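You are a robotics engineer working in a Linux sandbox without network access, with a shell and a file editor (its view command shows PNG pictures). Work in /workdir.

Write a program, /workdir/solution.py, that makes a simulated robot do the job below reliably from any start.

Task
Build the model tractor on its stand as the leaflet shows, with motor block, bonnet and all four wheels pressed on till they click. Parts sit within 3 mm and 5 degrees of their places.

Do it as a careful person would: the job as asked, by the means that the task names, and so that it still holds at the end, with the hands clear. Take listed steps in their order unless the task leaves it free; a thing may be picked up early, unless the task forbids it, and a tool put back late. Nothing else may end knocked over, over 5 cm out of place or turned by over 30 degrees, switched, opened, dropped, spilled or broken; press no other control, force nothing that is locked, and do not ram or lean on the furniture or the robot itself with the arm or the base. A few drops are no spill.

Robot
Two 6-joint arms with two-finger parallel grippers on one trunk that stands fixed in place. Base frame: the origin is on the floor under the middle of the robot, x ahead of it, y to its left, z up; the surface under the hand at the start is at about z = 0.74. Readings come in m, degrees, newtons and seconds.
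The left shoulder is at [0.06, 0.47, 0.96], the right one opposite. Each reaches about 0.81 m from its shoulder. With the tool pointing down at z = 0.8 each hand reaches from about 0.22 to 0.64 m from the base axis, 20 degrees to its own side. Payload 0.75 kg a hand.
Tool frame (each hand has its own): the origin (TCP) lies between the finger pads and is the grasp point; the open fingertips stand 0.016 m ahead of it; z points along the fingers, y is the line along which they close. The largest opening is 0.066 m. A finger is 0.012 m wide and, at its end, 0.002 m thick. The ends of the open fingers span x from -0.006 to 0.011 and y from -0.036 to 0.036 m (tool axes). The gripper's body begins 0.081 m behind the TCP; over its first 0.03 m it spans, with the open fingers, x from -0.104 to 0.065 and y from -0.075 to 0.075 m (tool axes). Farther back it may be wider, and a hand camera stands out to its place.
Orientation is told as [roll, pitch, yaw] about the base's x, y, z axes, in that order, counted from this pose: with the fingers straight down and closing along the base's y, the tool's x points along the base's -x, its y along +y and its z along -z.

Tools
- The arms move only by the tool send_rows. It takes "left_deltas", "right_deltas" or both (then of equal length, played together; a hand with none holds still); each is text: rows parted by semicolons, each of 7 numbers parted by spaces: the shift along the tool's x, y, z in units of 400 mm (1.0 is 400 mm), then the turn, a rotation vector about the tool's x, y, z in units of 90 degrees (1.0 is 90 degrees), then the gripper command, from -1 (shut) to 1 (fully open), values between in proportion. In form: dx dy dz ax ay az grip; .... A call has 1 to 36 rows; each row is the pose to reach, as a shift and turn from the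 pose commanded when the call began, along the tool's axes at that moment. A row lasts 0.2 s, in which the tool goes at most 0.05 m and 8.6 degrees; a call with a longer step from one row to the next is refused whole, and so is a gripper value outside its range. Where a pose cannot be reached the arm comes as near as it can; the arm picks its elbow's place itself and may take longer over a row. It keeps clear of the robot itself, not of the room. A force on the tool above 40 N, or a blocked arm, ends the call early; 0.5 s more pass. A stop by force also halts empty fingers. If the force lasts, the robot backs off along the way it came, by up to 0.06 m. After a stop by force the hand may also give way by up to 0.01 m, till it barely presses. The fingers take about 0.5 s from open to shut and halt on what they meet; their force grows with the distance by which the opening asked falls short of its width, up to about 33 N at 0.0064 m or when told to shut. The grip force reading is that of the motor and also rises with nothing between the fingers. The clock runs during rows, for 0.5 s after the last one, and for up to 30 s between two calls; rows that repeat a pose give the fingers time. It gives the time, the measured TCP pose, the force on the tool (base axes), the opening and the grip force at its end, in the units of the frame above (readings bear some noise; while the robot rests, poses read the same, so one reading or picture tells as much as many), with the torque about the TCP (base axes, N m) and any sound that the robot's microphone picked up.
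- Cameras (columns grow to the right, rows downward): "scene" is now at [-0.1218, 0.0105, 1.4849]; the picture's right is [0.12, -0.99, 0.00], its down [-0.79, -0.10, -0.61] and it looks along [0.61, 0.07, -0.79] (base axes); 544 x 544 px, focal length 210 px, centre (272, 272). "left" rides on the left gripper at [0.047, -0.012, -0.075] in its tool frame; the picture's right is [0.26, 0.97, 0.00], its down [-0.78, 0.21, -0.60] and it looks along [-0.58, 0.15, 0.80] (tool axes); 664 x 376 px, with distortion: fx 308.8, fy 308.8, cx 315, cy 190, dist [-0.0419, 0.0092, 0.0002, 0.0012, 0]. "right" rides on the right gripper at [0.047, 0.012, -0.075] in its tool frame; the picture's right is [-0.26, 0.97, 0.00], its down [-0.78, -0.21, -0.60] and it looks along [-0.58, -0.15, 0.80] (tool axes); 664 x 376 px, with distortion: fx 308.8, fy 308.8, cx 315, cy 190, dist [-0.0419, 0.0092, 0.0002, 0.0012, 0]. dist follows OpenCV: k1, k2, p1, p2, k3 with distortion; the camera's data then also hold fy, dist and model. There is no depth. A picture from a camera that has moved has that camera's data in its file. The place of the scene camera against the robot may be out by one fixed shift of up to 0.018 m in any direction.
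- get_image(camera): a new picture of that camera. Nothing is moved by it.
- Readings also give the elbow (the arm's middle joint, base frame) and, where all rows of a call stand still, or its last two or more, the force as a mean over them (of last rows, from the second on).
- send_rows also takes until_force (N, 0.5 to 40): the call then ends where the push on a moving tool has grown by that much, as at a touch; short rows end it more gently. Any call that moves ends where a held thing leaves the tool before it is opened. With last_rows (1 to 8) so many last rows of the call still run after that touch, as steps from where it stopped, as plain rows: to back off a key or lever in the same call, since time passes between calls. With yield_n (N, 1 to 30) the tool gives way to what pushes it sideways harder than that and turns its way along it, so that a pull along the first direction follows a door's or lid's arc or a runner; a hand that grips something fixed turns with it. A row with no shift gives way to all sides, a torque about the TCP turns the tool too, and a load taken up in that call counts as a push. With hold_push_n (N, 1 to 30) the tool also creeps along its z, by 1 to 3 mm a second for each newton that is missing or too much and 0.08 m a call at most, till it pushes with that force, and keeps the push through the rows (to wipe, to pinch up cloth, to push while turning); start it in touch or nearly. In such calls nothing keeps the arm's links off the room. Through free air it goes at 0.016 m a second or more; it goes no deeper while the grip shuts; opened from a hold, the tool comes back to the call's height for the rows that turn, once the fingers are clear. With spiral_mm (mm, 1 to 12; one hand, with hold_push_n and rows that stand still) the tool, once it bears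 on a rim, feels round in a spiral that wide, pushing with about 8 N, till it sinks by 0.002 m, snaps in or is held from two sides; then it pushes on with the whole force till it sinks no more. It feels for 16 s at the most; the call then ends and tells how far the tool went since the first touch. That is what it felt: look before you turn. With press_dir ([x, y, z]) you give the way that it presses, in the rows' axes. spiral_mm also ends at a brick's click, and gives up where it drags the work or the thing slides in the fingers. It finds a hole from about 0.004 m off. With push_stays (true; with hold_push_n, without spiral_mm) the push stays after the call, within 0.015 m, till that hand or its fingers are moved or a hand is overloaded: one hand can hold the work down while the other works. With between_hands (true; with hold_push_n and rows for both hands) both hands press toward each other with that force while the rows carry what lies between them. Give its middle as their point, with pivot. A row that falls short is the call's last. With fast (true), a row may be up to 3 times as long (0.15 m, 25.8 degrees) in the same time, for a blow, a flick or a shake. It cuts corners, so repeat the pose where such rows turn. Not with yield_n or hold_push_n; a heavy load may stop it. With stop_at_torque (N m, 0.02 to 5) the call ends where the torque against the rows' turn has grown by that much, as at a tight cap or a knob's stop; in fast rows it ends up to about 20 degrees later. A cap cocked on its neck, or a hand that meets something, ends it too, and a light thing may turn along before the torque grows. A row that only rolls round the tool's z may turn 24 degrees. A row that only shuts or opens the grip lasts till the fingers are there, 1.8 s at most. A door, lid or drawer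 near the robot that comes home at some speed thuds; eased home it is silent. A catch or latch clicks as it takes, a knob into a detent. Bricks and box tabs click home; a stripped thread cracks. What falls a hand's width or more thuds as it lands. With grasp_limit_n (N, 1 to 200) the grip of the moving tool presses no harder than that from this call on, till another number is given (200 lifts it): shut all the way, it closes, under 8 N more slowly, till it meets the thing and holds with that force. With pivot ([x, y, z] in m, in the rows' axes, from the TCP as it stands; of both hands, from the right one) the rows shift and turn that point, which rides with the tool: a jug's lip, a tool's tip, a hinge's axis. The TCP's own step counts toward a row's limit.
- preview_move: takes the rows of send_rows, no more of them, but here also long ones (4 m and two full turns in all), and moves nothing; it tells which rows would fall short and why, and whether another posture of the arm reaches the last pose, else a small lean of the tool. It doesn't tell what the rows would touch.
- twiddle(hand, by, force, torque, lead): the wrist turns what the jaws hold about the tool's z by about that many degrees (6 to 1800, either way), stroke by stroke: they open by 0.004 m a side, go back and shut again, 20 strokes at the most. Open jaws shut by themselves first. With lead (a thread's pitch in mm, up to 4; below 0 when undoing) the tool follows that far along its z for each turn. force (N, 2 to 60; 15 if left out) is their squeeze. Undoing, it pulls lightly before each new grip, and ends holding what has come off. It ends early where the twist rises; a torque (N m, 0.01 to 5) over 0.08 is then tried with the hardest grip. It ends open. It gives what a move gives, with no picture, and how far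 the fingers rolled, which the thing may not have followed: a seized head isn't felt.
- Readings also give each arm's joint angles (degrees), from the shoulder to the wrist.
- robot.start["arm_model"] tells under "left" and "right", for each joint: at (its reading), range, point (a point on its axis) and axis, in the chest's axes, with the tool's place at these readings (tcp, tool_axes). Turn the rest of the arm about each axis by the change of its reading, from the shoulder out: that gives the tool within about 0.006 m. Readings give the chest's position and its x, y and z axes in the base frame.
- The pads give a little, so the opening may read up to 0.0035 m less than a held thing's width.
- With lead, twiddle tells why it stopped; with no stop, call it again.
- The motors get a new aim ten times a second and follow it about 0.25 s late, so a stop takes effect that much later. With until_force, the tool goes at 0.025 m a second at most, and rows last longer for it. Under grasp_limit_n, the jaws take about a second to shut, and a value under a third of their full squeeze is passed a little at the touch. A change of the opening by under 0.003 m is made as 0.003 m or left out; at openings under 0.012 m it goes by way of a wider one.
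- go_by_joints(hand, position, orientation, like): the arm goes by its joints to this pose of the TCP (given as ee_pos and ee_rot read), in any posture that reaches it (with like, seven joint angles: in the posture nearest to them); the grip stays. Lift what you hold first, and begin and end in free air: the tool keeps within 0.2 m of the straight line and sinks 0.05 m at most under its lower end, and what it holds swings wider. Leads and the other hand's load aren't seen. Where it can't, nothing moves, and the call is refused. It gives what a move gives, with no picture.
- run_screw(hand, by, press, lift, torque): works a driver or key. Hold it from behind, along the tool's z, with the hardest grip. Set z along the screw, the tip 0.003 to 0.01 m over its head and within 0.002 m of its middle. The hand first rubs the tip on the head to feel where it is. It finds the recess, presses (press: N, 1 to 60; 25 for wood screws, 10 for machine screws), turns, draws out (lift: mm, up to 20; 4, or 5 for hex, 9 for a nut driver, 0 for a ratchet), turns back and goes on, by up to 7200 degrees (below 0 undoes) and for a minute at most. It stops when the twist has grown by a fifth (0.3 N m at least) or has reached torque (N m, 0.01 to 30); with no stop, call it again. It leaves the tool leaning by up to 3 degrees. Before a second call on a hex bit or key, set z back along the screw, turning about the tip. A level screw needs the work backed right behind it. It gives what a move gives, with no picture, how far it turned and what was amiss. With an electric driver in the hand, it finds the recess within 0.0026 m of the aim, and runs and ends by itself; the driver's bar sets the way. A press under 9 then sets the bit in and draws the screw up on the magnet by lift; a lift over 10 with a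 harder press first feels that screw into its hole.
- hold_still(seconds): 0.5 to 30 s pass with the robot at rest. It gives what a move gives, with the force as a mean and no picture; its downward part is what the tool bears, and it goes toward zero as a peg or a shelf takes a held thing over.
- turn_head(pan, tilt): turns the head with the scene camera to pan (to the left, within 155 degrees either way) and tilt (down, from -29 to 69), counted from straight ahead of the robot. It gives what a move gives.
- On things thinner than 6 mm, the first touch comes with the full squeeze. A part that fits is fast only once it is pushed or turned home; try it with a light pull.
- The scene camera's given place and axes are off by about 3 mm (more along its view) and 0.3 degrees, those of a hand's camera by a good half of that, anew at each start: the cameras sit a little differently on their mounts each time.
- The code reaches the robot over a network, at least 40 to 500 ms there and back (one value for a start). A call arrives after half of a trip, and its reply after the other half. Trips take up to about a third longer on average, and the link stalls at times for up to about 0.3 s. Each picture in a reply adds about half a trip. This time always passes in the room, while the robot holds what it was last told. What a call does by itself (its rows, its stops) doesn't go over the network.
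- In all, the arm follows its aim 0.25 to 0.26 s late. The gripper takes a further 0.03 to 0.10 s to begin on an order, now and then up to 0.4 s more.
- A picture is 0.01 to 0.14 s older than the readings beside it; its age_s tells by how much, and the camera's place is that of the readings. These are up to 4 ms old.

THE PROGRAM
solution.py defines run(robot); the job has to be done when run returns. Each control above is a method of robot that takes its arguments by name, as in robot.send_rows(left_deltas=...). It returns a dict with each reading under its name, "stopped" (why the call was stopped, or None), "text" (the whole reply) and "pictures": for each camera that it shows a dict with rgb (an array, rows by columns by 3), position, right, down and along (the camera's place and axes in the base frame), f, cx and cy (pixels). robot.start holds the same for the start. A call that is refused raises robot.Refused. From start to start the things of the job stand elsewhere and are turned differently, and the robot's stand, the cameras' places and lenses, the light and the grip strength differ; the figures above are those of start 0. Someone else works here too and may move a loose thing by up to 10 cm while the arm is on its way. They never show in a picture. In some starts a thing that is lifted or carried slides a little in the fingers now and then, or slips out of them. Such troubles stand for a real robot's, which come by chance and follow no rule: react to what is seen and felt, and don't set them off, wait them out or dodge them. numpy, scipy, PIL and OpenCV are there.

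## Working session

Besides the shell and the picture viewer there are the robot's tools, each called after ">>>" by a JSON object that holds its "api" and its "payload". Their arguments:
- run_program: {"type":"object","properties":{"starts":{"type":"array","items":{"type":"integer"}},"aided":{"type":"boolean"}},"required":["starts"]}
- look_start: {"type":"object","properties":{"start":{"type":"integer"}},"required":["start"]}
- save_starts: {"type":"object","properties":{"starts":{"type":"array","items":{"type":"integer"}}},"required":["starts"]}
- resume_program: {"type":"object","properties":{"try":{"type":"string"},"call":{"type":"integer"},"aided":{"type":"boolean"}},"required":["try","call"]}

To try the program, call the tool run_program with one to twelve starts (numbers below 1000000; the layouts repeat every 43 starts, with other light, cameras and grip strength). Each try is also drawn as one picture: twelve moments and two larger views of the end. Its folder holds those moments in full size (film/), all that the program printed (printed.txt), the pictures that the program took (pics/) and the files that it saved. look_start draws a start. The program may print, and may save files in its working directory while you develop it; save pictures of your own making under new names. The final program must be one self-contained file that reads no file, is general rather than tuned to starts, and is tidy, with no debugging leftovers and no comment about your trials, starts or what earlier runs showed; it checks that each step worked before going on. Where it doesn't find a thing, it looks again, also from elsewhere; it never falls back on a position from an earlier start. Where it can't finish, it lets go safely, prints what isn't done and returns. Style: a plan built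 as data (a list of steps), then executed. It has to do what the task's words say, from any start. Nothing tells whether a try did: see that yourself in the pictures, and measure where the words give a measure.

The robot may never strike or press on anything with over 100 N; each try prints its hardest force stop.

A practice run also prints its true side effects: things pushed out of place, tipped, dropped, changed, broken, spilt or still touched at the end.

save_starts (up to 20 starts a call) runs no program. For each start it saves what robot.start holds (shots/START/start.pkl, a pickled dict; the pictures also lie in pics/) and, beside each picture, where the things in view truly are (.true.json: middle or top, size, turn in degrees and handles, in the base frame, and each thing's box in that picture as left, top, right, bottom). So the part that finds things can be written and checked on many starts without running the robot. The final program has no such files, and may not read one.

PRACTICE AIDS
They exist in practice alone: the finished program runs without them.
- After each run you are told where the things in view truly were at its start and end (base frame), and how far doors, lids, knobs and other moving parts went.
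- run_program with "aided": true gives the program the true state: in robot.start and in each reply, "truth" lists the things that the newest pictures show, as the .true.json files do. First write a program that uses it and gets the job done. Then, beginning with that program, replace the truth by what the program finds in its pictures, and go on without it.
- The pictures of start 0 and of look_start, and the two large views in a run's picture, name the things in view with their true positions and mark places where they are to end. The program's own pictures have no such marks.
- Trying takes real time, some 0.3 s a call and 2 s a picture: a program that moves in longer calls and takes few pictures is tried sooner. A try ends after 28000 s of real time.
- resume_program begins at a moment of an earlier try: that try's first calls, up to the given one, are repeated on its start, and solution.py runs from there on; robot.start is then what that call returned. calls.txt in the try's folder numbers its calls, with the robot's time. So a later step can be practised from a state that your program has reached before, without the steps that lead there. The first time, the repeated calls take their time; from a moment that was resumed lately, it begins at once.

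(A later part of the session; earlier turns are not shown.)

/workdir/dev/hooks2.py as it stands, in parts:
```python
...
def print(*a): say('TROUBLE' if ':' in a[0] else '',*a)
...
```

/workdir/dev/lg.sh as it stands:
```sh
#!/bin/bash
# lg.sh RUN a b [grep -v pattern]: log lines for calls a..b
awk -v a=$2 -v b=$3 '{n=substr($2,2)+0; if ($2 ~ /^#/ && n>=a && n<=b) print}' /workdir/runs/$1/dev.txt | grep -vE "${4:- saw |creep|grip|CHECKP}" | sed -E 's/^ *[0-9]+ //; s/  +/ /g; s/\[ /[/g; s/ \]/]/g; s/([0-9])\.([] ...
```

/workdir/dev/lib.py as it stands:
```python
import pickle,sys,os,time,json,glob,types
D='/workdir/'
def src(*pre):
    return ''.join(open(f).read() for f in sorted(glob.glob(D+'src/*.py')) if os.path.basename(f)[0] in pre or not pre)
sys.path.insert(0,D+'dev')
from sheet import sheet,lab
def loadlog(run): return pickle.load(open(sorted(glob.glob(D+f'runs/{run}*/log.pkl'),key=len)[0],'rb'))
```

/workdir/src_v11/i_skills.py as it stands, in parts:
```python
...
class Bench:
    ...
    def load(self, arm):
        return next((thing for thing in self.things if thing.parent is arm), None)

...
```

```bash
cd /workdir && export OMP_NUM_THREADS=1; dev/lg.sh 025_start1060 145 178 "CHECKP" 250; dev/lg.sh 025_start1060 284 288; python3 dev/ov.py 025_start1060 '[148,150,152,163,165,175]' 3 520; cat src/h_search.py | sed -n 60,221p
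```

```text
#145 ===== 3 fit the grille
#150 ways 2370/0.32 1478/0.21 1398/0.19 1342/0.22
#150 saw l grille 0.35 111 [-0 -0.1 -0.8] [-0.2 -0.1 0.1]
#150 < inspect True grille@[484 187 763] tilt2 yaw-151 TRUE[6 -0 1] tilt0 yaw-151
#150 < pick Hold(0 left w30 tcp[487 189 783] z[0.03 0 -1] x[0.9 0.5 0] inpart z[0 -0 -1] y[0 1 0] p[-4 0 33])
#152 saw l grille 0.37 126 [0.7 -1.2 -0.8] [-0.6 -0.1 0.1]
#153 creep [1.3 -0.7 -0.5] 0.4
#154 creep [0.2 -0.7 1.3] 0.4
#156 grip 0 gap 40.8 32.6
#157 grip 57 gap 56.8 0.0
#158 TROUBLE fit the grille: the fingers did not close on the grille as they should
#159 grip 66.0 gap 65.6 0.0
#161 saw l chassis 0.4 899 [-0.2 0.2 -0.4] [0 0.1 0]
#161 < refind_chassis
#165 ways 1433/0.25 860/0.19 832/0.17 734/0.18
#165 < inspect False grille@[483 188 763] tilt2 yaw-151 TRUE[7 0 1] tilt0 yaw-151
#173 < sightings grille [484 189 762] 2898/0.37 [618 88 764] 821/0.22 [401 355 762] 391/0.19
#177 ways 1508/0.26 880/0.19 842/0.17 754/0.18
#177 < inspect False grille@[484 189 762] tilt1 yaw-151 TRUE[6 -1 2] tilt0 yaw-151
#284 ways 867/0.26 759/0.23 657/0.29 583/0.24
#284 < inspect False grille@[264 251 763] tilt155 yaw5 TRUE[226 -63 1] tilt0 yaw-151
#288 ways 2238/0.29 1430/0.21 1354/0.20 1326/0.23
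#288 < inspect False grille@[484 190 763] tilt1 yaw-152 TRUE[6 -2 1] tilt0 yaw-151
#288 < sightings grille [315 -116 764] 814/0.19 [398 -330 782] 934/0.27 [332 345 766] 823/0.14
        boards = np.zeros_like(wood)
        for outline in sorted(outlines, key=cv2.contourArea)[-2:]:
            cv2.fillConvexPoly(boards, np.rint(cv2.boxPoints(cv2.minAreaRect(outline))).astype(np.int32), 1)
        return boards > 0

    def heights(self):
        """How low a hand may go over each cell. It stays high over the far corners, which are no part of the job."""
        boards = self.boards
        across = CELLS[0, boards.any(0), 1]
        outside = (CELLS[..., 1] > across.max(initial=300) + 20) | (CELLS[..., 1] < across.min(initial=-300) - 60)
        return np.where(outside & (CELLS[..., 0] > self.front + 255), TABLE + 100, np.where(boards, BOARD, TABLE))

    def level_room(self):
        """For each cell, how far the plain ground of one height reaches round it."""
        plain = self.most(self.plain, 0.6) & (CELLS[..., 0] > self.front) & (self.heights() < TABLE + 50)
        boards = self.boards
        levels = (~boards, cv2.erode(boards.astype(np.uint8), np.ones((7, 7))))
        return sum(cv2.distanceTransform(plain & level, cv2.DIST_L2, 5) for level in levels) * CELL


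def candidates(pictures, kind, front, count):
    """Places on the table where a small thing with the colours of this kind shows in all views, the likeliest first."""
    colour, corners, seen = np.zeros((3, *CELLS.shape[:2]), np.float32)
    for picture in pictures:
        pixels, shown = from_above(picture, BOARD + kind.showing)
        shown &= CELLS[..., 0] > front
        colour[shown] += colour_evidence(picture.tones(picture.sample(pixels)[shown]))[:, kind.model.main_colour].clip(0)
        if kind.model.main_colour == CREAM:
            colour += 10 * (cv2.remap(picture.relief, pixels, None, cv2.INTER_LINEAR) - 0.1).clip(0) * shown
        corners += np.sqrt(cv2.remap(corner_strength(picture), pixels, None, cv2.INTER_LINEAR).clip(0)) * shown
        seen += shown
    colour, corners = (blurred(tally / (seen + 0.3), 2.5) for tally in (colour, corners))
    colour, corners = ((tally - blurred(tally, 12)).clip(0) for tally in (colour, corners))
    strength = corners * (colour + 0.05) * np.interp(CELLS[..., 0], front + np.array([370, 440]), (1, 0))
    peaks = np.argwhere((strength == cv2.dilate(strength, np.ones((15, 15)))) & (strength > 1e-4))
    return [np.r_[CELLS[tuple(peak)], BOARD + 8] for peak in sorted(peaks, key=lambda peak: -strength[tuple(peak)])[:count]]


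def best_views(pictures, point, reach, count):
    """The pictures that show most of a ball round the point, from nearest."""
    ball = point + reach * unit(np.array(list(itertools.product((-1, 0, 1), (-1, 0, 1), (0, 1))), float))

    def worth(picture):
        seen = apply(inverse(picture.pose), ball)
        distance = np.linalg.norm(point - picture.pose[:3, 3])
        return (picture.shows(picture.project(seen), distance + 150) & (seen[:, 2] > 0)).mean() ** 3 * 250 / distance

    return [picture for picture in sorted(pictures, key=worth)[::-1][:count] if worth(picture) > 0.08]


def socket_contrast(picture, kind, where):
    """By how much, in the logarithm of brightness, the sockets are darker than what is round them."""
    slips = np.array(list(itertools.product((-2, -1, 0, 1, 2), (-2, -1, 0, 1, 2), [0])))
    middles = slips[:, None] + np.array(kind.sockets)
    patches = middles[:, :, None, None] + np.vstack([0 * X, circle(4.6, 4)])[:, None] + circle(1.2, 8)
    rgb = picture.sample(picture.pixels_of(apply(where, patches.reshape(-1, 8, 3))))
    middle, *around = np.log(np.median(rgb.mean(2), axis=1) + 10).reshape(patches.shape[:3]).T
    return (np.percentile(around, 10, axis=0) - middle).mean(0).max()


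def groove_contrast(picture, where):
    """How strongly the brightness of the ballast's socket face varies with the pitch of its plates."""
    along = np.arange(-30, 30) * BALLAST_PITCH / 12
    lines = np.array([[(x, y, 0) for y in along] for x in (-5.5, -4.5, 4.5, 5.5)])
    profiles = np.log(picture.sample(picture.pixels_of(apply(where, lines))).mean(2) + 10)
    waves = np.exp(2j * np.pi * np.outer(along / BALLAST_PITCH, (1, 2)))
    return np.linalg.norm(abs(profiles @ waves).mean(0)) / 30


def socket_evidence(picture, kind, where):
    """Above zero if the face with the sockets, where it is turned to the camera, looks as it should: with dark spots,
    or in the ballast without the grooves that its other faces have."""
    facing = -unit(apply(inverse(where), picture.pose[:3, 3]))[2]
    if facing < 0.3 or not kind.sockets:
        return 0.0
    if kind is BALLAST:
        return min(1, 4 * facing - 1) * np.clip(6 * np.log(0.048 / (groove_contrast(picture, where) + 1e-4)), -2, 2)
    return min(1, 4 * facing - 1) * np.clip(socket_contrast(picture, kind, where) / 0.07 - 1, -1, 1)


@dataclass
class Sighting:
    """A pose that may explain some pictures, and the share of its edges that they show."""
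    score: float
    pose: np.ndarray
    support: float = 0.0

    @property
    def clarity(self):
        return self.score * self.support


def ranked(sightings):
    return sorted(sightings, key=lambda sighting: -sighting.score)


class Search:
    """Seeks how a part of one kind lies near a point, in the two pictures that show that place best."""

    def __init__(self, pictures, kind, point):
        self.kind, self.model, self.point = kind, kind.model, point
        self.pictures = best_views(pictures, point, self.model.reach, 2)
        self.windows = [Window(picture, apply(inverse(picture.pose), point), 1.3 * self.model.reach + 25,
                               max(1.4, self.model.reach / 15)) for picture in self.pictures]

    def slid(self, where):
        """Slides a pose to its best place in each picture, and puts it where those lines of sight meet."""
        middle = apply(where, self.model.middle)
        lowest = apply(where, self.model.extremes)[:, 2].min()
        weight, pull, scores = np.outer(Z, Z) * 0.08, Z * 0.08 * (middle[2] - lowest + BOARD - 4), []
        for picture, window in zip(self.pictures, self.windows):
            score, in_camera = window.match(self.model, inverse(picture.pose) @ where)
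            sight = picture.pose[:3, :3] @ unit(apply(in_camera, self.model.middle))
            across = np.eye(3) - np.outer(sight, sight)
            weight, pull, scores = weight + across, pull + across @ picture.pose[:3, 3], scores + [score]
        return Sighting(np.mean(scores), moved(where, np.linalg.solve(weight, pull) - middle))

    def climbed(self, sighting):
        sighting = self.slid(sighting.pose)
        for degrees, axis in itertools.product((18, 11, 6), np.eye(3)):
            middle = shift(*apply(sighting.pose, self.model.middle))
            turned = [middle @ turn(axis, side * degrees) @ inverse(middle) @ sighting.pose for side in SIDES]
            sighting = ranked([sighting, *map(self.slid, turned)])[0]
        return sighting

    def polished(self, where):
        """Fits a pose to the edges, and tells how well it then explains the pictures."""
        model, (main, *rest) = self.model, self.pictures
        loose, slack = (adjoint(shift(*model.middle)) @ spread(*by) @ adjoint(shift(*model.middle)).T for by in ((5, 12), (1, 1)))
        where = main.pose @ fit_edges(main, model, inverse(main.pose) @ where, loose, (8, 6, 5, 4, 3), more_pictures=rest).in_camera
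        fits = [fit_edges(picture, model, inverse(picture.pose) @ where, slack, (3, 2)) for picture in self.pictures]
        scores = [Window(picture, apply(fit.in_camera, model.middle), model.reach + 5, max(0.8, model.reach / 30))
                  .match(model, fit.in_camera, slide=False)[0] for picture, fit in zip(self.pictures, fits)]
        support = sum(fit.support * fit.edges for fit in fits) / max(1, sum(fit.edges for fit in fits))
        sockets = sum(socket_evidence(picture, self.kind, picture.pose @ fit.in_camera) for picture, fit in zip(self.pictures, fits))
        upright = 1.1 if where[2, 2] > 0.85 and self.kind not in WHEELS else 1.0
        sunk = max(0, TABLE - 5 - apply(where, model.extremes)[:, 2].min())
        return Sighting(np.mean(scores) * (0.3 + support) * upright * (1 + 0.2 * sockets) / (1 + (sunk / 12) ** 2), where, support)

    def guesses(self, count):
        """The best few of the poses in which the part can rest, turned all ways, and the best upright one."""
        turns = [turn(Z, yaw) @ lying for lying, _ in self.kind.rests for yaw in range(0, 360, 20)] if self.pictures else []
        tries = ranked(self.slid(self.kind.standing(turned, *self.point[:2], BOARD)) for turned in self.kind.unlike(turns, 10))
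        distinct = self.kind.unlike([guess.pose for guess in tries], 35)[:count]
        distinct += [guess.pose for guess in tries if guess.pose[2, 2] > 0.85 and self.kind not in WHEELS][:1]
        return [guess for guess in tries if any(guess.pose is where for where in distinct)]

    def refined(self, guesses):
        climbs = ranked(map(self.climbed, guesses))
        return ranked(self.polished(guess.pose) for guess in climbs[:3] + guesses)[0]

    def right_way_round(self, sighting):
        """Compares all the ways in which the part could fill much the same space, and places a little aside, in case
        the fit has gone to a shadow. The best comes first."""
        for _ in range(3):
            rivals = [sighting.pose @ flip for flip in self.kind.flips] + [moved(sighting.pose, step + 2 * Z) for step in circle(5, 4)]
            ways = ranked([sighting, *map(self.polished, rivals)])
            if ways[0].score < 1.05 * sighting.score:
                break
            sighting = ways[0]
        distinct = self.kind.unlike([way.pose for way in ways], 30)
        return [way for way in ways if any(way.pose is where for where in distinct)]
```

View /workdir/v/m.png

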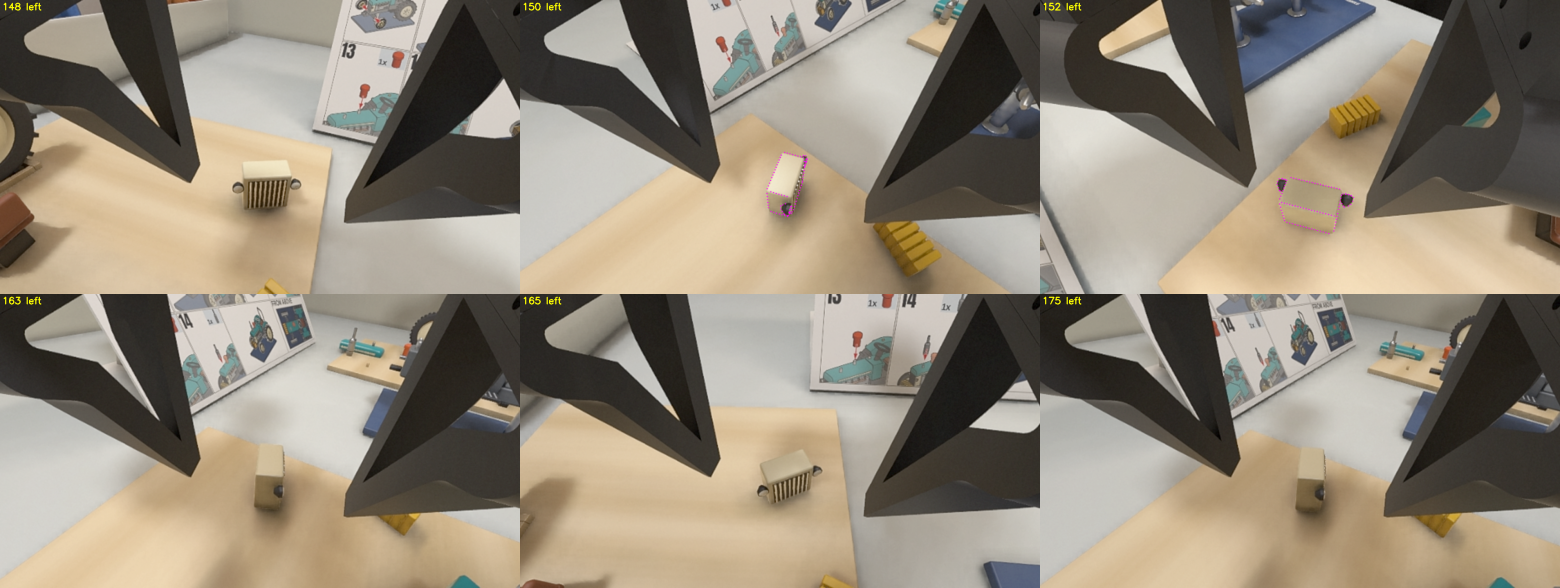

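```bash
cd /workdir && cat src/f_kit.py
```

```text
# ---------------------------------------------------------------- the parts and how they can be held


FINGERTIP = np.array([3.0, 0, 16.4])
PAD = FINGERTIP - list(itertools.product((-3, 0, 3), [0], range(3, 13)))


def closing_along(axis, along):
    """The turn of a tool whose fingers close along the axis and point along the other way."""
    return pose(np.array([np.cross(axis, along), axis, along]).T)


@dataclass
class Grip:
    """Two faces of a part that the fingers can take, and how much is to be said against them and against a shallow hold.
    A grip that is not fit for building serves only to turn the part over. step: the degrees between its directions."""
    middle: tuple
    axis: np.ndarray
    width: float
    cost: float = 0.0
    builds: bool = True
    step: int = 15
    shallow: float = 15.0


@dataclass(eq=False)
class Grasp:
    """A grip from one direction: tool is the tool's pose in the part's axes."""
    tool: np.ndarray
    width: float
    cost: float
    builds: bool
    deep: bool


@dataclass(eq=False)
class Kind:
    """turns: how many turns about its z leave the part looking the same. travel: how far it goes onto its pegs.
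    contrast: how well its edges show against a board. showing: the height at which it stands out most from above.
    hover: how far over the pegs its way down begins."""
    name: str
    model: Model
    grips: list
    turns: int = 1
    travel: float = 8.0
    clicks: bool = False
    contrast: float = 1.0
    showing: float = 8.0
    hover: float = 25.0

    @cached_property
    def likenesses(self):
        return np.array([turn(Z, 360 * count / self.turns) for count in range(self.turns)])

    @cached_property
    def grasps(self):
        grasps, shell = [], self.model.shell
        directions = [(grip, degrees) for grip in self.grips for degrees in range(0, 360, grip.step)]
        for (grip, degrees), side, depth in itertools.product(directions, SIDES, (5, 0, -5)):
            middle, axis, width = grip.middle, grip.axis, grip.width
            along = apply(turn(axis, degrees), X if axis is Z else Z)
            tool = shift(*middle) @ closing_along(side * axis, along) @ shift(*Z * depth - FINGERTIP)
            if max(self.model.distance(apply(tool, PAD + Y * pad * width / 2)).min() for pad in SIDES) > 2.3:
                continue
            body, closed, opened = apply(inverse(tool), shell), hand_model(width), hand_model(min(WIDEST, width + 8))
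            if all(closed.distance(body + X * aside).min() > -1.2 for aside in (2, -2)) and all(
                    opened.distance(body + Z * back).min() > 1.5 for back in (10, 22)):
                grasps.append(Grasp(tool, width, grip.cost + {5: 0, 0: 5, -5: grip.shallow}[depth], grip.builds, depth >= 0))
        return grasps

    @cached_property
    def tools(self):
        return np.array([grasp.tool for grasp in self.grasps])

    @lru_cache(maxsize=None)
    def clearances(self, up):
        """For each likeness and grasp, how far the hand stays above the table when the part lies this way up."""
        ups = np.einsum('i,lij,gjk->lgk', up, self.likenesses[:, :3, :3], self.tools[:, :3])
        lowest = [(ups[:, index, :3] @ hand_model(min(WIDEST, grasp.width + 8)).extremes.T).min(1)
                  for index, grasp in enumerate(self.grasps)]
        return np.where(ups[..., 2] < -0.3, np.transpose(lowest) + ups[..., 3] - (self.model.extremes @ up).min(), -np.inf)

    @cached_property
    def sockets(self):
        return [middle for solid, middle in zip(self.model.solids, self.model.middles) if middle[2] < 0 and solid.colour == 'black']

    @cached_property
    def centre_of_mass(self):
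        axes = [np.linspace(low, high, 25) for low, high in zip(self.model.extremes.min(0), self.model.extremes.max(0))]
        grid = np.array(np.meshgrid(*axes)).reshape(3, -1).T
        return grid[self.model.distance(grid) < 0].mean(0)

    @cached_property
    def rests(self):
        """The turns in which the part can lie on a table, each with the angle by which it may be tipped."""
        ways = unit(np.array([[np.cos(t), np.sin(t)] for t in np.radians(np.arange(0, 360, 5))]))
        rests = []
        for down in np.vstack([np.eye(3), -np.eye(3), self.model.hull.equations[:, :3]]):
            lying = swing(down, -Z)
            points = apply(lying, self.model.extremes - self.centre_of_mass)
            rise = points[:, 2] - points[:, 2].min()
            margin = (points[rise < 0.4, :2] @ ways.T).max(0).min()
            rests.append((lying, np.degrees(np.arctan2(margin, -points[:, 2].min()))))
        distinct = []
        for lying, tipping in sorted(rests, key=lambda rest: -rest[1] - 3 * (abs(rest[0][2, :3]).max() > 0.9999)):
            if tipping > 4.5 and all(angle(lying[2, :3], (known @ like)[2, :3]) > 25
                                   for known, _ in distinct for like in self.likenesses):
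                distinct.append((lying, tipping))
        return distinct

    @cached_property
    def flips(self):
        """The turns about its middle after which the part fills much the same space and may be mistaken for itself."""
        body = self.model.shell[::5]
        turns = [shift(*self.centre_of_mass) @ pose(turned) @ shift(*-self.centre_of_mass)
                 for turned in Rotation.create_group('O').as_matrix()]
        return self.unlike([flip for flip in turns if np.mean(self.model.distance(apply(flip, body)) > 3) < 0.25], 10)

    def alike(self, where, others, degrees):
        """Whether the part at this pose is turned much as at another one, or at one of several."""
        traces = np.einsum('aij,bij->ab', (where @ self.likenesses)[:, :3, :3], np.reshape(others, (-1, 4, 4))[:, :3, :3])
        return traces.max(initial=-1) >= 1 + 2 * np.cos(np.radians(degrees))

    def unlike(self, poses, degrees):
        """Leaves out each pose that is turned like an earlier one."""
        kept = []
        for where in poses:
            if not self.alike(where, kept, degrees):
                kept.append(where)
        return kept

    def standing(self, turned, x, y, floor):
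        """The pose with that turn in which the part's middle is over x, y and it touches the floor."""
        middle = apply(turned, self.model.middle)
        return shift(x - middle[0], y - middle[1], floor - apply(turned, self.model.extremes)[:, 2].min()) @ turned


ROUND = 24

CHASSIS = Kind('chassis', Model(chassis()), [Grip((-19, 0, 72), Y, 30), Grip((14, 0, 60), Y, 26)])
MOTOR = Kind('motor block', Model(motor()), [Grip((2, 0, 15), Y, 27), Grip((0, 0, 14), X, 58, 15, False),
                                             Grip((0, 0, 15), Z, 30, 0, False)], travel=9.0, clicks=True)
GRILLE = Kind('grille', Model(grille()), [Grip((-6.5, 0, 22), Y, 30), Grip((-4, 0, 12), Y, 30, 5), Grip((-3, 0, 27), Y, 30, 20),
                                          Grip((0, 0, 15), X, 16, 0, False), Grip((0, 0, 15), Z, 30, 0, False)],
              contrast=0.7, showing=26.0)
DASH = Kind('dash', Model(dash()), [Grip((0, 0, 19), Y, 30), Grip((0, 0, 18), X, 20, 3)])
BONNET = Kind('bonnet', Model(bonnet()), [Grip((-5, 0, 3), Y, 33, shallow=80), Grip((0, 0, 7), Z, 14, 0, False),
                                          *(Grip((x, 0, 3), Y, 33, 20, False, 30, 80) for x in (-22, 14))], travel=10.0, clicks=True)
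REAR_WHEEL = Kind('rear wheel', Model(rear_wheel()), [Grip((29, 0, 10.5), Z, 21)], ROUND, 16.5, True)
FRONT_WHEEL = Kind('front wheel', Model(front_wheel()), [Grip((0, 0, 6.5), Y, 48), Grip((14, 0, 6.5), Z, 13, 10)], ROUND, 9.6, True)
BALLAST = Kind('ballast', Model(ballast()), [Grip((0, 0, 11), Y, 34), Grip((4, 0, 11), Y, 34, 6), Grip((0, 0, 11), X, 18),
                                             Grip((0, 0, 9), Z, 18, 0, False)], 2)
SEAT = Kind('seat', Model(seat()), [Grip((-2, 0, 16), Y, 30), Grip((0, 0, 14), X, 27, 20)])
MUDGUARD = Kind('mudguard', Model(mudguard()), [Grip((0, -0.5, 10), X, 28, step=5), Grip((0, 16, 26), X, 56, 90),
                                                Grip((0, 16, 30), Y, 18, 70)], hover=32.0)
ROLL_BAR = Kind('roll bar', Model(roll_bar()), [Grip((0, 0, 58), Y, 49, 15), Grip((0, 0, 29), Y, 38, 5), Grip((0, 0, 6), Y, 38),
                                                Grip((0, 0, 6), X, 10)], 2)
STEERING_WHEEL = Kind('steering wheel', Model(steering_wheel()), [Grip((0, 0, 15), Y, 33)], ROUND)
AIR_CLEANER = Kind('air cleaner', Model(air_cleaner()), [Grip((0, 0, 17), Y, 16)], ROUND)
EXHAUST = Kind('exhaust', Model(exhaust()), [Grip((0, 0, 12), Y, 12), Grip((0, 0, 20), Y, 12, 12)], ROUND, showing=22.0)
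WHEELS, PRESSED_AT_ONCE = (REAR_WHEEL, FRONT_WHEEL), (MOTOR, BONNET)
EASIEST_FIRST = [REAR_WHEEL, FRONT_WHEEL, BONNET, MUDGUARD, DASH, BALLAST, AIR_CLEANER, SEAT, MOTOR, ROLL_BAR, STEERING_WHEEL,
                 GRILLE, EXHAUST]


class Thing(Frame):
    """The chassis or one part. place: where on the chassis it has been fitted. caught: whether it has clicked.
    source: where it was picked up. shunned: the grasps with which it could not be fitted.
    misses: the points where it was sought in vain. doubts: the ways round, in its own axes, in which it did not go on."""

    def __init__(self, belief, kind):
        super().__init__(belief, None, np.eye(4), spread(1, 1))
        self.kind, self.model, self.found, self.caught = kind, kind.model, False, False
        self.place = self.source = self.taken_by = None
        self.held_gap, self.failures, self.shunned, self.misses, self.doubts = 0.0, 0, [], [], []

    def misses_near(self, where):
        return sum(np.linalg.norm((apply(where, self.model.middle) - miss)[:2]) < 25 for miss in self.misses)

    def credit(self, where):
        """Less than one if the part did not go on when it was taken to lie this way round."""
        return 0.93 ** sum(self.kind.alike(where, self.pose @ doubt, 40) for doubt in self.doubts) ** 2

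    @property
    def middle(self):
        return apply(self.pose, self.model.middle)

    @property
    def on_edge(self):
        return self.kind in WHEELS and abs(self.pose[2, 2]) < 0.2

    @property
    def grasp(self):
        """How the hand holds the thing at present."""
        return replace(self.taken_by, tool=inverse(self.local))

    @property
    def level(self):
        """The base's axes at the thing's middle."""
        return shift(*self.middle)
```

```bash
cd /workdir && export OMP_NUM_THREADS=1; grep -n -A9 "def steering_wheel\|def grille\|def exhaust" src/c1_models.py; dev/lg.sh 025_start1051 615 662 | cut -c1-220; python3 dev/ov.py 025_start1051 '[633,637,659,661,673,678]' 3 520; cat > /tmp/t31.py <<'E'
import pickle,numpy as np
class U(pickle.Unpickler):
    def find_class(s,m,n):
        try: return super().find_class(m,n)
        except Exception: return type(n,(),{})
import sys
L=U(open(f'runs/{sys.argv[1]}/log.pkl','rb')).load(); last=None
for i,(n,kw,rep) in enumerate(L['calls']):
    for t in rep.get('truth') or []:
        if sys.argv[2] in t['name']:
            c=np.array(t['centre'])*1000
            if last is None or np.linalg.norm(c-last)>3: print(i+1,c.round(),t.get('tilt'),t.get('yaw'),'| prev seen',seen if last is not None else '')
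            last=c; seen=i+1
E
python3 /tmp/t31.py 025_start1041 exhaust; python3 /tmp/t31.py 025_start1051 steering
```

```text
50:def grille():
51-    solids = [slab(-7.7, 7.7, 15.0, 0, 30.0, 'cream', 1.2), slab(7.5, 8.6, 11.8, 3.2, 27.2, 'bars')]
52-    for side in SIDES:
53-        solids += [lathe((0, side * 18.2, 21.0), X, [(2.2, 0.7), (5.4, 3.3), (8.1, 3.6)], 'black'),
54-                   spot((8.1, side * 18.2, 21.0), X, 3.0, 'cream'), socket(0, side * 7.1)]
55-    return solids
56-
57-
58-COLUMN = shift(-4.9, 0, 30) @ turn(Y, -24.2) @ shift(z=6.1)
59-
--
123:def steering_wheel():
124-    rim = [(14.7 * np.cos(t), 14.7 * np.sin(t), 15.4) for t in np.linspace(0, 2 * np.pi, 19)]
125-    return [lathe((0, 0, 0), Z, [(0, 4.9), (11.7, 4.9)], 'black', 16), *tube(rim, 1.5, 'black')]
126-
127-
128-def air_cleaner():
129-    return [lathe((0, 0, 0), Z, [(0, 5.8), (15.2, 5.8)], 'red', 18), socket(0, 0),
130-            lathe((0, 0, 0), Z, [(15.1, 7.9), (20.4, 7.9), (21.4, 5.5), (22.0, 2)], 'red', 18)]
131-
132-
133:def exhaust():
134-    return [lathe((0, 0, 0), Z, [(0, 6.1), (27.4, 6.1), (30.9, 2.5)], 'pipe', 16),
135-            lathe((0, 0, 0), Z, [(30.9, 2.5), (47.6, 2.5)], 'pipe'), socket(0, 0)]
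136-
137-
138-def fingers(gap):
139-    """Both fingers in the tool's axes."""
140-    tip, middle, root = ([(x0, inner, z), (x1, inner, z), (x1, outer, z), (x0, outer, z)] for z, x0, x1, inner, outer in
141-                         ((16.4, -2.0, 8.0, 0, 1.7), (-30, -18.5, 17.6, 4.5, 21.3), (-70, -33.0, 26.1, 8.3, 34.5)))
142-    finger = [Solid(np.array([tip, middle]), 'black'), Solid(np.array([middle, root]), 'black'),
#616 f.watch True [-0.1 -0.1 -1.8] r[0.6 0 0.2] F [4 5 9] 
#616 f.slide_on True [-0.1 -0.1 -1.8] r[0.6 0 0.2] F [4 5 9] 
#619 < sits True roll bar@[437 -8 860] tilt0 yaw-177 TRUE[-0 -1 0] tilt0 yaw3
#619 ===== 17 fit the steering wheel
#624 ways 1944/0.46
#624 < inspect True steering wheel@[408 -77 749] tilt1 yaw-177 TRUE[-2 -1 -1] tilt0 yaw-9
#624 < pick Hold(30 right w33 tcp[407 -83 771] z[0.1 0.48 -0.87] x[-0.2 -0.9 -0.5] inpart z[0.5 -0 -0.9] y[-0 1 0] p[-6 0 31])
#630 < pick steering wheel@[408 -78 748] tilt1 yaw-177
#632 FITTING steering wheel right z [0.13 -0.03 -0.99] x [-0.9 0.3 -0.1]
#632 route right [394 -10 915] legs 3 short 1.12 cpu 1.3
#634 f.watch True [-2 4.4 33] r[7.6 1.5 -2.9] F [-8 -13 -3] 
#639 f.push 5 [-0.8 1.9 5.7] r[0.1 0 0.3] F [8 12 2] 
#639 f.land True [-0.8 1.9 5.7] r[0.1 0 0.3] F [8 12 2] 
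#640 f.push 5 2.0 [-3.6 2 5.1] r[0.3 -0.2 0.2] F [7 7 1] 
#640 f.engage False [-3.6 2 5.1] r[0.3 -0.2 0.2] F [7 7 1] 
#642 f.watch True [-2 3.4 26.2] r[0.8 -1 0.4] F [-2 -2 -5] 
#646 f.witness True [-3.2 6.4 38.9] r[0.2 2.9 1.1] F [0 1 -2] 
#651 f.push 5 [0.3 -2.3 10.8] r[-0.3 -0.7 0] F [2 -1 8] 
#655 f.push 5 [-1.1 -1.4 12.1] r[-0.5 -0.4 -0.3] F [4 5 5] 
#655 f.land True [-1.1 -1.4 12.1] r[-0.5 -0.4 -0.3] F [4 5 5] 
#656 f.push 5 2.0 [-1.7 -0.5 12.1] r[-0.4 -0.5 -0.6] F [7 5 5] 
#656 f.engage False [-1.7 -0.5 12.1] r[-0.4 -0.5 -0.6] F [7 5 5] 
#658 NOT SEEN right steering wheel
#658 f.watch True [-0.5 2.1 30.2] r[-0.3 -0.4 -0.9] F [-4 -5 -3] 
#661 f.witness True [-0.4 0.9 32.5] r[-0.6 -0.4 -1] F [-1 -1 -1] 
1 [ 641. -197.  773.] 0 66.0 | prev seen 
693 [ 649. -215.  770.] 47 57.0 | prev seen 692
694 [ 661. -222.  746.] 90 16.0 | prev seen 693
751 [ 654. -224.  746.] 90 4.0 | prev seen 750
1 [ 412. -113.  757.] 0 93.0 | prev seen 
251 [406. -77. 748.] 0 82.0 | prev seen 250
631 [406. -85. 780.] 63 88.0 | prev seen 630
633 [387. -12. 899.] 84 23.0 | prev seen 632
635 [386.  -9. 891.] 77 23.0 | prev seen 634
636 [384. -11. 884.] 77 23.0 | prev seen 635
637 [380. -11. 879.] 77 24.0 | prev seen 636
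638 [379. -11. 875.] 77 24.0 | prev seen 637
639 [376. -12. 874.] 77 25.0 | prev seen 638
641 [384. -12. 892.] 77 27.0 | prev seen 640
647 [384.  -9. 883.] 78 31.0 | prev seen 646
648 [385.  -8. 878.] 78 33.0 | prev seen 647
649 [380.  -9. 868.] 78 32.0 | prev seen 648
657 [385.  -9. 886.] 78 31.0 | prev seen 656
662 [385.  -9. 881.] 78 34.0 | prev seen 661
663 [380.  -8. 876.] 78 34.0 | prev seen 662
664 [379.  -8. 870.] 78 34.0 | prev seen 663
667 [380.  -7. 872.] 78 34.0 | prev seen 666
668 [380.  -9. 868.] 78 33.0 | prev seen 667
672 [382. -11. 881.] 78 36.0 | prev seen 671
677 [ 256. -396.  772.] 106 140.0 | prev seen 676
679 [ 257. -393.  764.] 106 139.0 | prev seen 678
680 [ 257. -393.  758.] 113 139.0 | prev seen 679
681 [ 265. -404.  754.] 155 149.0 | prev seen 680
682 [ 266. -401.  748.] 180 148.0 | prev seen 681
698 [ 268. -373.  748.] 180 147.0 | prev seen 697
710 [ 290. -400.  748.] 180 150.0 | prev seen 709
722 [ 314. -385.  748.] 180 147.0 | prev seen 721
746 [ 373. -366.  748.] 180 150.0 | prev seen 733
758 [ 399. -381.  748.] 180 150.0 | prev seen 757
770 [ 431. -380.  748.] 180 151.0 | prev seen 769
786 [ 462. -377.  748.] 180 153.0 | prev seen 785
798 [ 490. -373.  748.] 180 153.0 | prev seen 797
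810 [ 497. -379.  748.] 180 151.0 | prev seen 809
```

View /workdir/v/m.png

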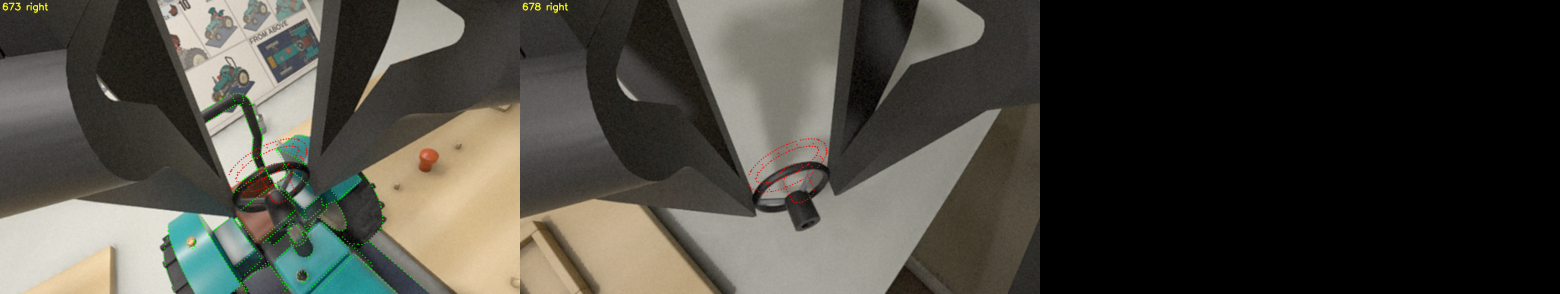

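```bash
cd /workdir && export OMP_NUM_THREADS=1; dev/lg.sh 025_start1041 0 58 | grep -i "exhaust\|steering\|cleaner"; dev/lg.sh 025_start1041 683 700 "CHECKP" 250;  dev/lg.sh 025_start1041 745 753 "CHECKP" 250; python3 /tmp/t31.py 025_start1041 steering | head -3; python3 dev/ov.py 025_start1041 '[687,689,691,696,739,745]' 3 520; cat /tmp/t24.py; sed -n 1,60p dev/fe.py
```

```text
#57 < sightings air cleaner [523 -241 762] 2189/0.74
#57 < sightings steering wheel [691 -181 752] 2817/0.60
#57 < sightings exhaust [645 -195 776] 778/0.49 [493 -403 752] 892/0.34 [351 -304 752] 755/0.37
#683 grip 66.0 gap 66.0 0.1
#687 ways 3489/0.68
#687 saw r steering wheel 0.66 136 [0 0.2 -0.6] [-0.2 0.1 -0.1]
#687 < inspect True steering wheel@[690 -180 749] tilt1 yaw-7 TRUE[-2 -2 -1] tilt0 yaw72
#687 < pick Hold(37 right w33 tcp[686 -184 765] z[0.55 0.43 -0.72] x[-0.6 -0.4 -0.7] inpart z[0.7 0 -0.7] y[0 1 -0] p[-6 -0 25])
#689 saw r steering wheel 0.58 179 [-0.7 1.6 -0.5] [0.4 0.1 0.1]
#690 creep [-0.7 -1.9 -2.4] 0.3
#691 creep [0.7 -0.8 1.2] 0.4
#693 grip 0 gap 30.7 33.1
#693 < pick steering wheel@[689 -178 748] tilt1 yaw-7
#695 saw r steering wheel 0.48 216 [0.5 0.6 -0.2] [0.6 0.3 0.2]
#695 FITTING steering wheel right z [0.34 -0.06 -0.94] x [-0.9 0.1 -0.3]
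#695 route right [400 -66 911] legs 3 short 0.0 cpu 3.7
#697 saw r steering wheel 0.55 216 [-0 -0 -0.1] [-0.1 0.2 0]
#697 saw r chassis 0.35 727 [-1.6 0.4 0] [0.1 0.2 0.1]
#697 f.watch True [-1.8 -0.9 32.1] r[-0 0.6 0] F [1 2 4] 
#698 creep [1.2 -1.3 -0] 0.4
#699 creep [-0.8 -0.4 -2.5] 0.4
#700 creep [0.3 0.8 1.2] 0.2
#745 ways 1485/0.61 421/0.31
#745 saw r exhaust 0.61 88 [0.2 0.2 -0] [0.4 -0.4 -0]
#745 < inspect True exhaust@[663 -221 747] tilt89 yaw16 TRUE[-2 -1 -1] tilt90 yaw-74
#745 < pick NOHOLD
#746 grip 0 gap 0.0 25.4
#748 creep [-0.2 -0 0.6] 0.6
#749 creep [-2 -0.1 -1.4] 0.4
#750 creep [1.3 -0.5 1.1] 0.2
#753 grip 66.0 gap 66.0 0.0
1 [ 688. -182.  748.] 0 162.0 | prev seen 
694 [ 686. -180.  778.] 1 163.0 | prev seen 693
696 [395. -66. 892.] 25 113.0 | prev seen 695
import sys; sys.argv=['x']; __name__='x'; exec(open('/workdir/dev/fe.py').read())
run='023_start337'
b=restore(run,203)
part=[p for p in b.parts if p.kind is BONNET][0]
ins=[i for i in inspections('024_start337') if i['kind'] is BONNET]
b.park=lambda a:None; b.rig.grip=lambda a,o:None
b.travel=lambda a,t:print('  travel',a.name,apply(t,FINGERTIP).round(),t[:3,2].round(2),t[:3,1].round(1),'spare',a.spare(t).round())
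b.creep=lambda a,t:None
b.move=lambda a,p,s:print('  move',apply(p[0],FINGERTIP).round())
for i in (ins[1],ins[4],ins[6]):
    part.restart(None,i['where'],spread(1,1),i['where'])
    for k in range(3):
        t=time.time(); c=chain(b,part,ON_BONNET); print(part.middle.round(),c,'%.1f'%(time.time()-t))
        if c[-1]!='NONE':
            h=b.planner(part,b.chassis.pose@ON_BONNET).pick(part.pose); print('   ',(inverse(h.where)@h.tool)[:3].round(2).T); break
        t=time.time(); b.nudge(part); print('  nudge %.1f'%(time.time()-t))
# planner feasibility from the checkpoints after the stand has been drawn
exec(open('/workdir/dev/sv.py').read())
import time
def state(run):
    cks=[int(m.group(1)) for l in open(rundir(run)+'/dev.txt') if (m:=re.search(r'CHECKPOINT [01] (\d+)',l))]
    b0,b=restore(run,cks[0]),restore(run,cks[-1]); P,truth,g,ch=survey_set(run)
    seen=[]
    for i in inspections(run):
        mid=apply(i['where'],i['kind'].model.middle)
        if np.linalg.norm(mid-np.array(i['truth']['centre'])*1000)<12 and any(np.linalg.norm(mid-t['c'])<12 for t in truth.get(i['kind'],[])): seen.append(i)
    for kind in EASIEST_FIRST:
        for part,t in zip([p for p in b.parts if p.kind is kind],truth.get(kind,[])):
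            old=[p.pose for p in b0.parts if p.kind is kind and p.found and np.linalg.norm(p.middle-t['c'])<12]
            ins=[i['where'] for i in seen if i['kind'] is kind and np.linalg.norm(apply(i['where'],kind.model.middle)-t['c'])<12]
            w=ins[0] if ins else true_pose(kind,t) if t['tilt']<3 and kind not in WHEELS else old[0] if old else None
            if w is None and kind is EXHAUST: w=kind.standing(turn(Z,t['yaw']-90)@turn(Y,90),*t['c'][:2],t['c'][2]-6.1)
            part.todo=w
    for part in b.parts:
        w=getattr(part,'todo',part.pose if part.found else None)
        part.found=w is not None
        if part.found: part.restart(None,w,spread(1,1),w); part.model=part.kind.model
    now=b.chassis.local; b.chassis.local=b0.chassis.local; b.map_ground(P)
    if apart(now,b0.chassis.local)[0]>10: b.ground.clear(b.beyond_plate(b0.chassis.pose,CELLS)<8)
    b.chassis.local=now
    return b
def chain(b,part,place):
    out=[]; where=part.pose
    pl=b.planner(part,b.chassis.pose@place)
    for n in range(5):
        h=pl.pick(where)
        if h.arm is None: return out+['NONE']
        g=h.grasp; out.append('%.0f%s%.0f'%(h.cost,h.arm.name[0],g.cost))
        if pl.to_goal(h.arm,g,LEEWAY).arm: return out
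        s=pl.stop(h.arm,g)
        if s.arm is None: return out+['NOSTOP']
        where=s.where
    return out+['LOOP']
if __name__=='__main__':
    runs=[r for r in sorted(os.path.basename(d) for d in glob.glob(D+'runs/'+ARGS[0]))]
    for run in runs[int(ARGS[1])::2]:
        try: b=state(run)
        except Exception as e: print(run,'skip',repr(e)[:80]); continue
        line=[]
        for step in PLAN:
            if step.action is not Builder.fit: continue
            kind,place=step.details
            part=min((p for p in b.parts if p.kind is kind and p.place is None),key=lambda p:np.linalg.norm(p.middle-apply(b.chassis.pose,place[:3,3])))
            if len(ARGS)<3 or re.search(ARGS[2],kind.name):
                c=chain(b,part,place) if part.found else ['?']
                if len(c)>1 or not c[0][0].isdigit() or float(re.match(r'\d+',c[0]).group())>70 or len(ARGS)>2: line.append(kind.name[:5]+':'+'>'.join(c))
            b.mount(part,place)
        print(run[2:].replace('_start','/'),'L%d'%(int(run.split('start')[1])%43),*line,flush=True)
```

View /workdir/v/m.png

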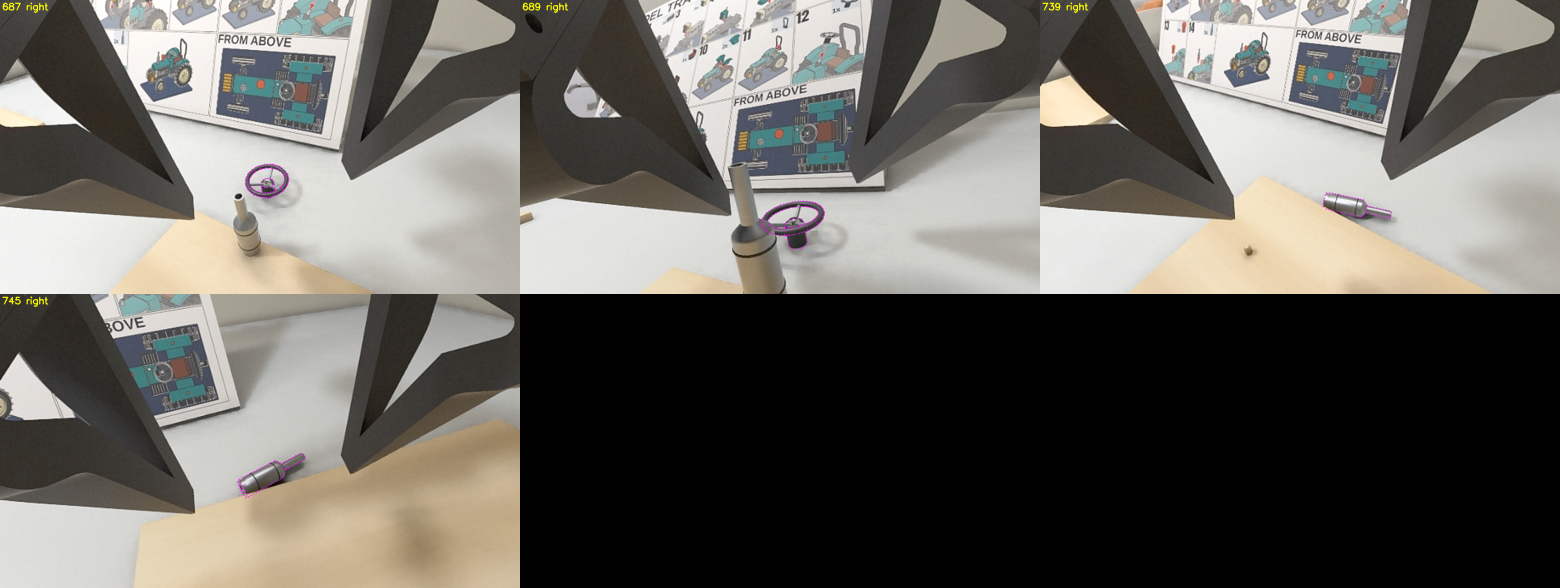

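```bash
cd /workdir && export OMP_NUM_THREADS=1; dev/lg.sh 025_start1068 583 602 "CHECKP" 200; python3 /tmp/t31.py 025_start1068 chassis | tail -22; grep get_image runs/025_start1068/calls.txt | awk '$1>580 && $1<620 {printf "%s ",$1}'; python3 dev/ov.py 025_start1068 '[583,587,590,591,596,597,598,615,617]' 3 520
```

```text
#583 saw l front wheel 0.4 144 [-0 0.1 0.1] [-0.1 -0 -0.1]
#583 saw l chassis 0.31 429 [-0.6 -0.6 0.2] [0.1 -0 0.3]
#583 f.watch True [-0 0.5 2.2] r[-0.7 1.2 0.4] F [-6 11 6] 
#583 f.slide_on True [-0 0.5 2.2] r[-0.7 1.2 0.4] F [-6 11 6] 
#585 grip 62 gap 61.5 0.0
#587 saw l chassis 0.3 411 [-0.1 -0 0.2] [0 -0 0.1]
#587 saw l front wheel 0.41 110 [0.2 0 2.2] [-0.9 0.2 -0]
#587 < sits True front wheel@[306 74 788] tilt91 yaw15 TRUE[3 1 -0] tilt91 yaw-56
#587 ===== 11 press the front wheels home
#587 bearings ('left', 8, 16, array([0.2, 0.7, -0.6])) ('right', 24, 16, array([-0.1, -0.5, -0.9]))
#587 bearings ('left', 8, 16, array([0.2, 0.7, -0.6])) ('right', 24, 16, array([-0.1, -0.5, -0.9]))
#588 grip 16 gap 16.0 0.1
#590 saw l chassis 0.28 348 [0.8 0.4 0.2] [0.1 0 -0.2]
#591 creep [0.8 2.3 -0.1] 0.4
#592 creep [0.2 -0.1 -0.6] 0.2
#593 creep [-0.3 -0.1 0.6] 0.3
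#595 grip 16 gap 16.0 0.1
#597 saw r chassis 0.32 699 [-1.6 -3.6 2.4] [-0.4 0.2 0.1]
#598 creep [2.2 0.3 0.4] 0.6
#599 creep [0.4 1.1 0.6] 0.1
#600 creep [0.5 -0.3 -0.1] 0.2
#602 together [0.8 10.6 3.2] F[-4 4 4] [-1.3 0.1 -0.5] F[1 -9 1] clicks 3
1 [479.  33. 784.] 0 -77.0 | prev seen 
65 [466.  40. 784.] 0 -78.0 | prev seen 64
66 [453.  44. 784.] 0 -77.0 | prev seen 65
67 [439.  46. 784.] 0 -76.0 | prev seen 66
68 [424.  48. 784.] 0 -75.0 | prev seen 67
69 [407.  49. 784.] 0 -74.0 | prev seen 68
70 [389.  50. 784.] 0 -74.0 | prev seen 69
71 [376.  48. 784.] 0 -75.0 | prev seen 70
606 [368.  56. 783.] 1 -81.0 | prev seen 605
637 [364.  63. 783.] 1 -86.0 | prev seen 636
638 [362.  66. 783.] 1 -88.0 | prev seen 637
669 [360.  71. 783.] 1 -91.0 | prev seen 668
583 587 590 597 617 619 
```

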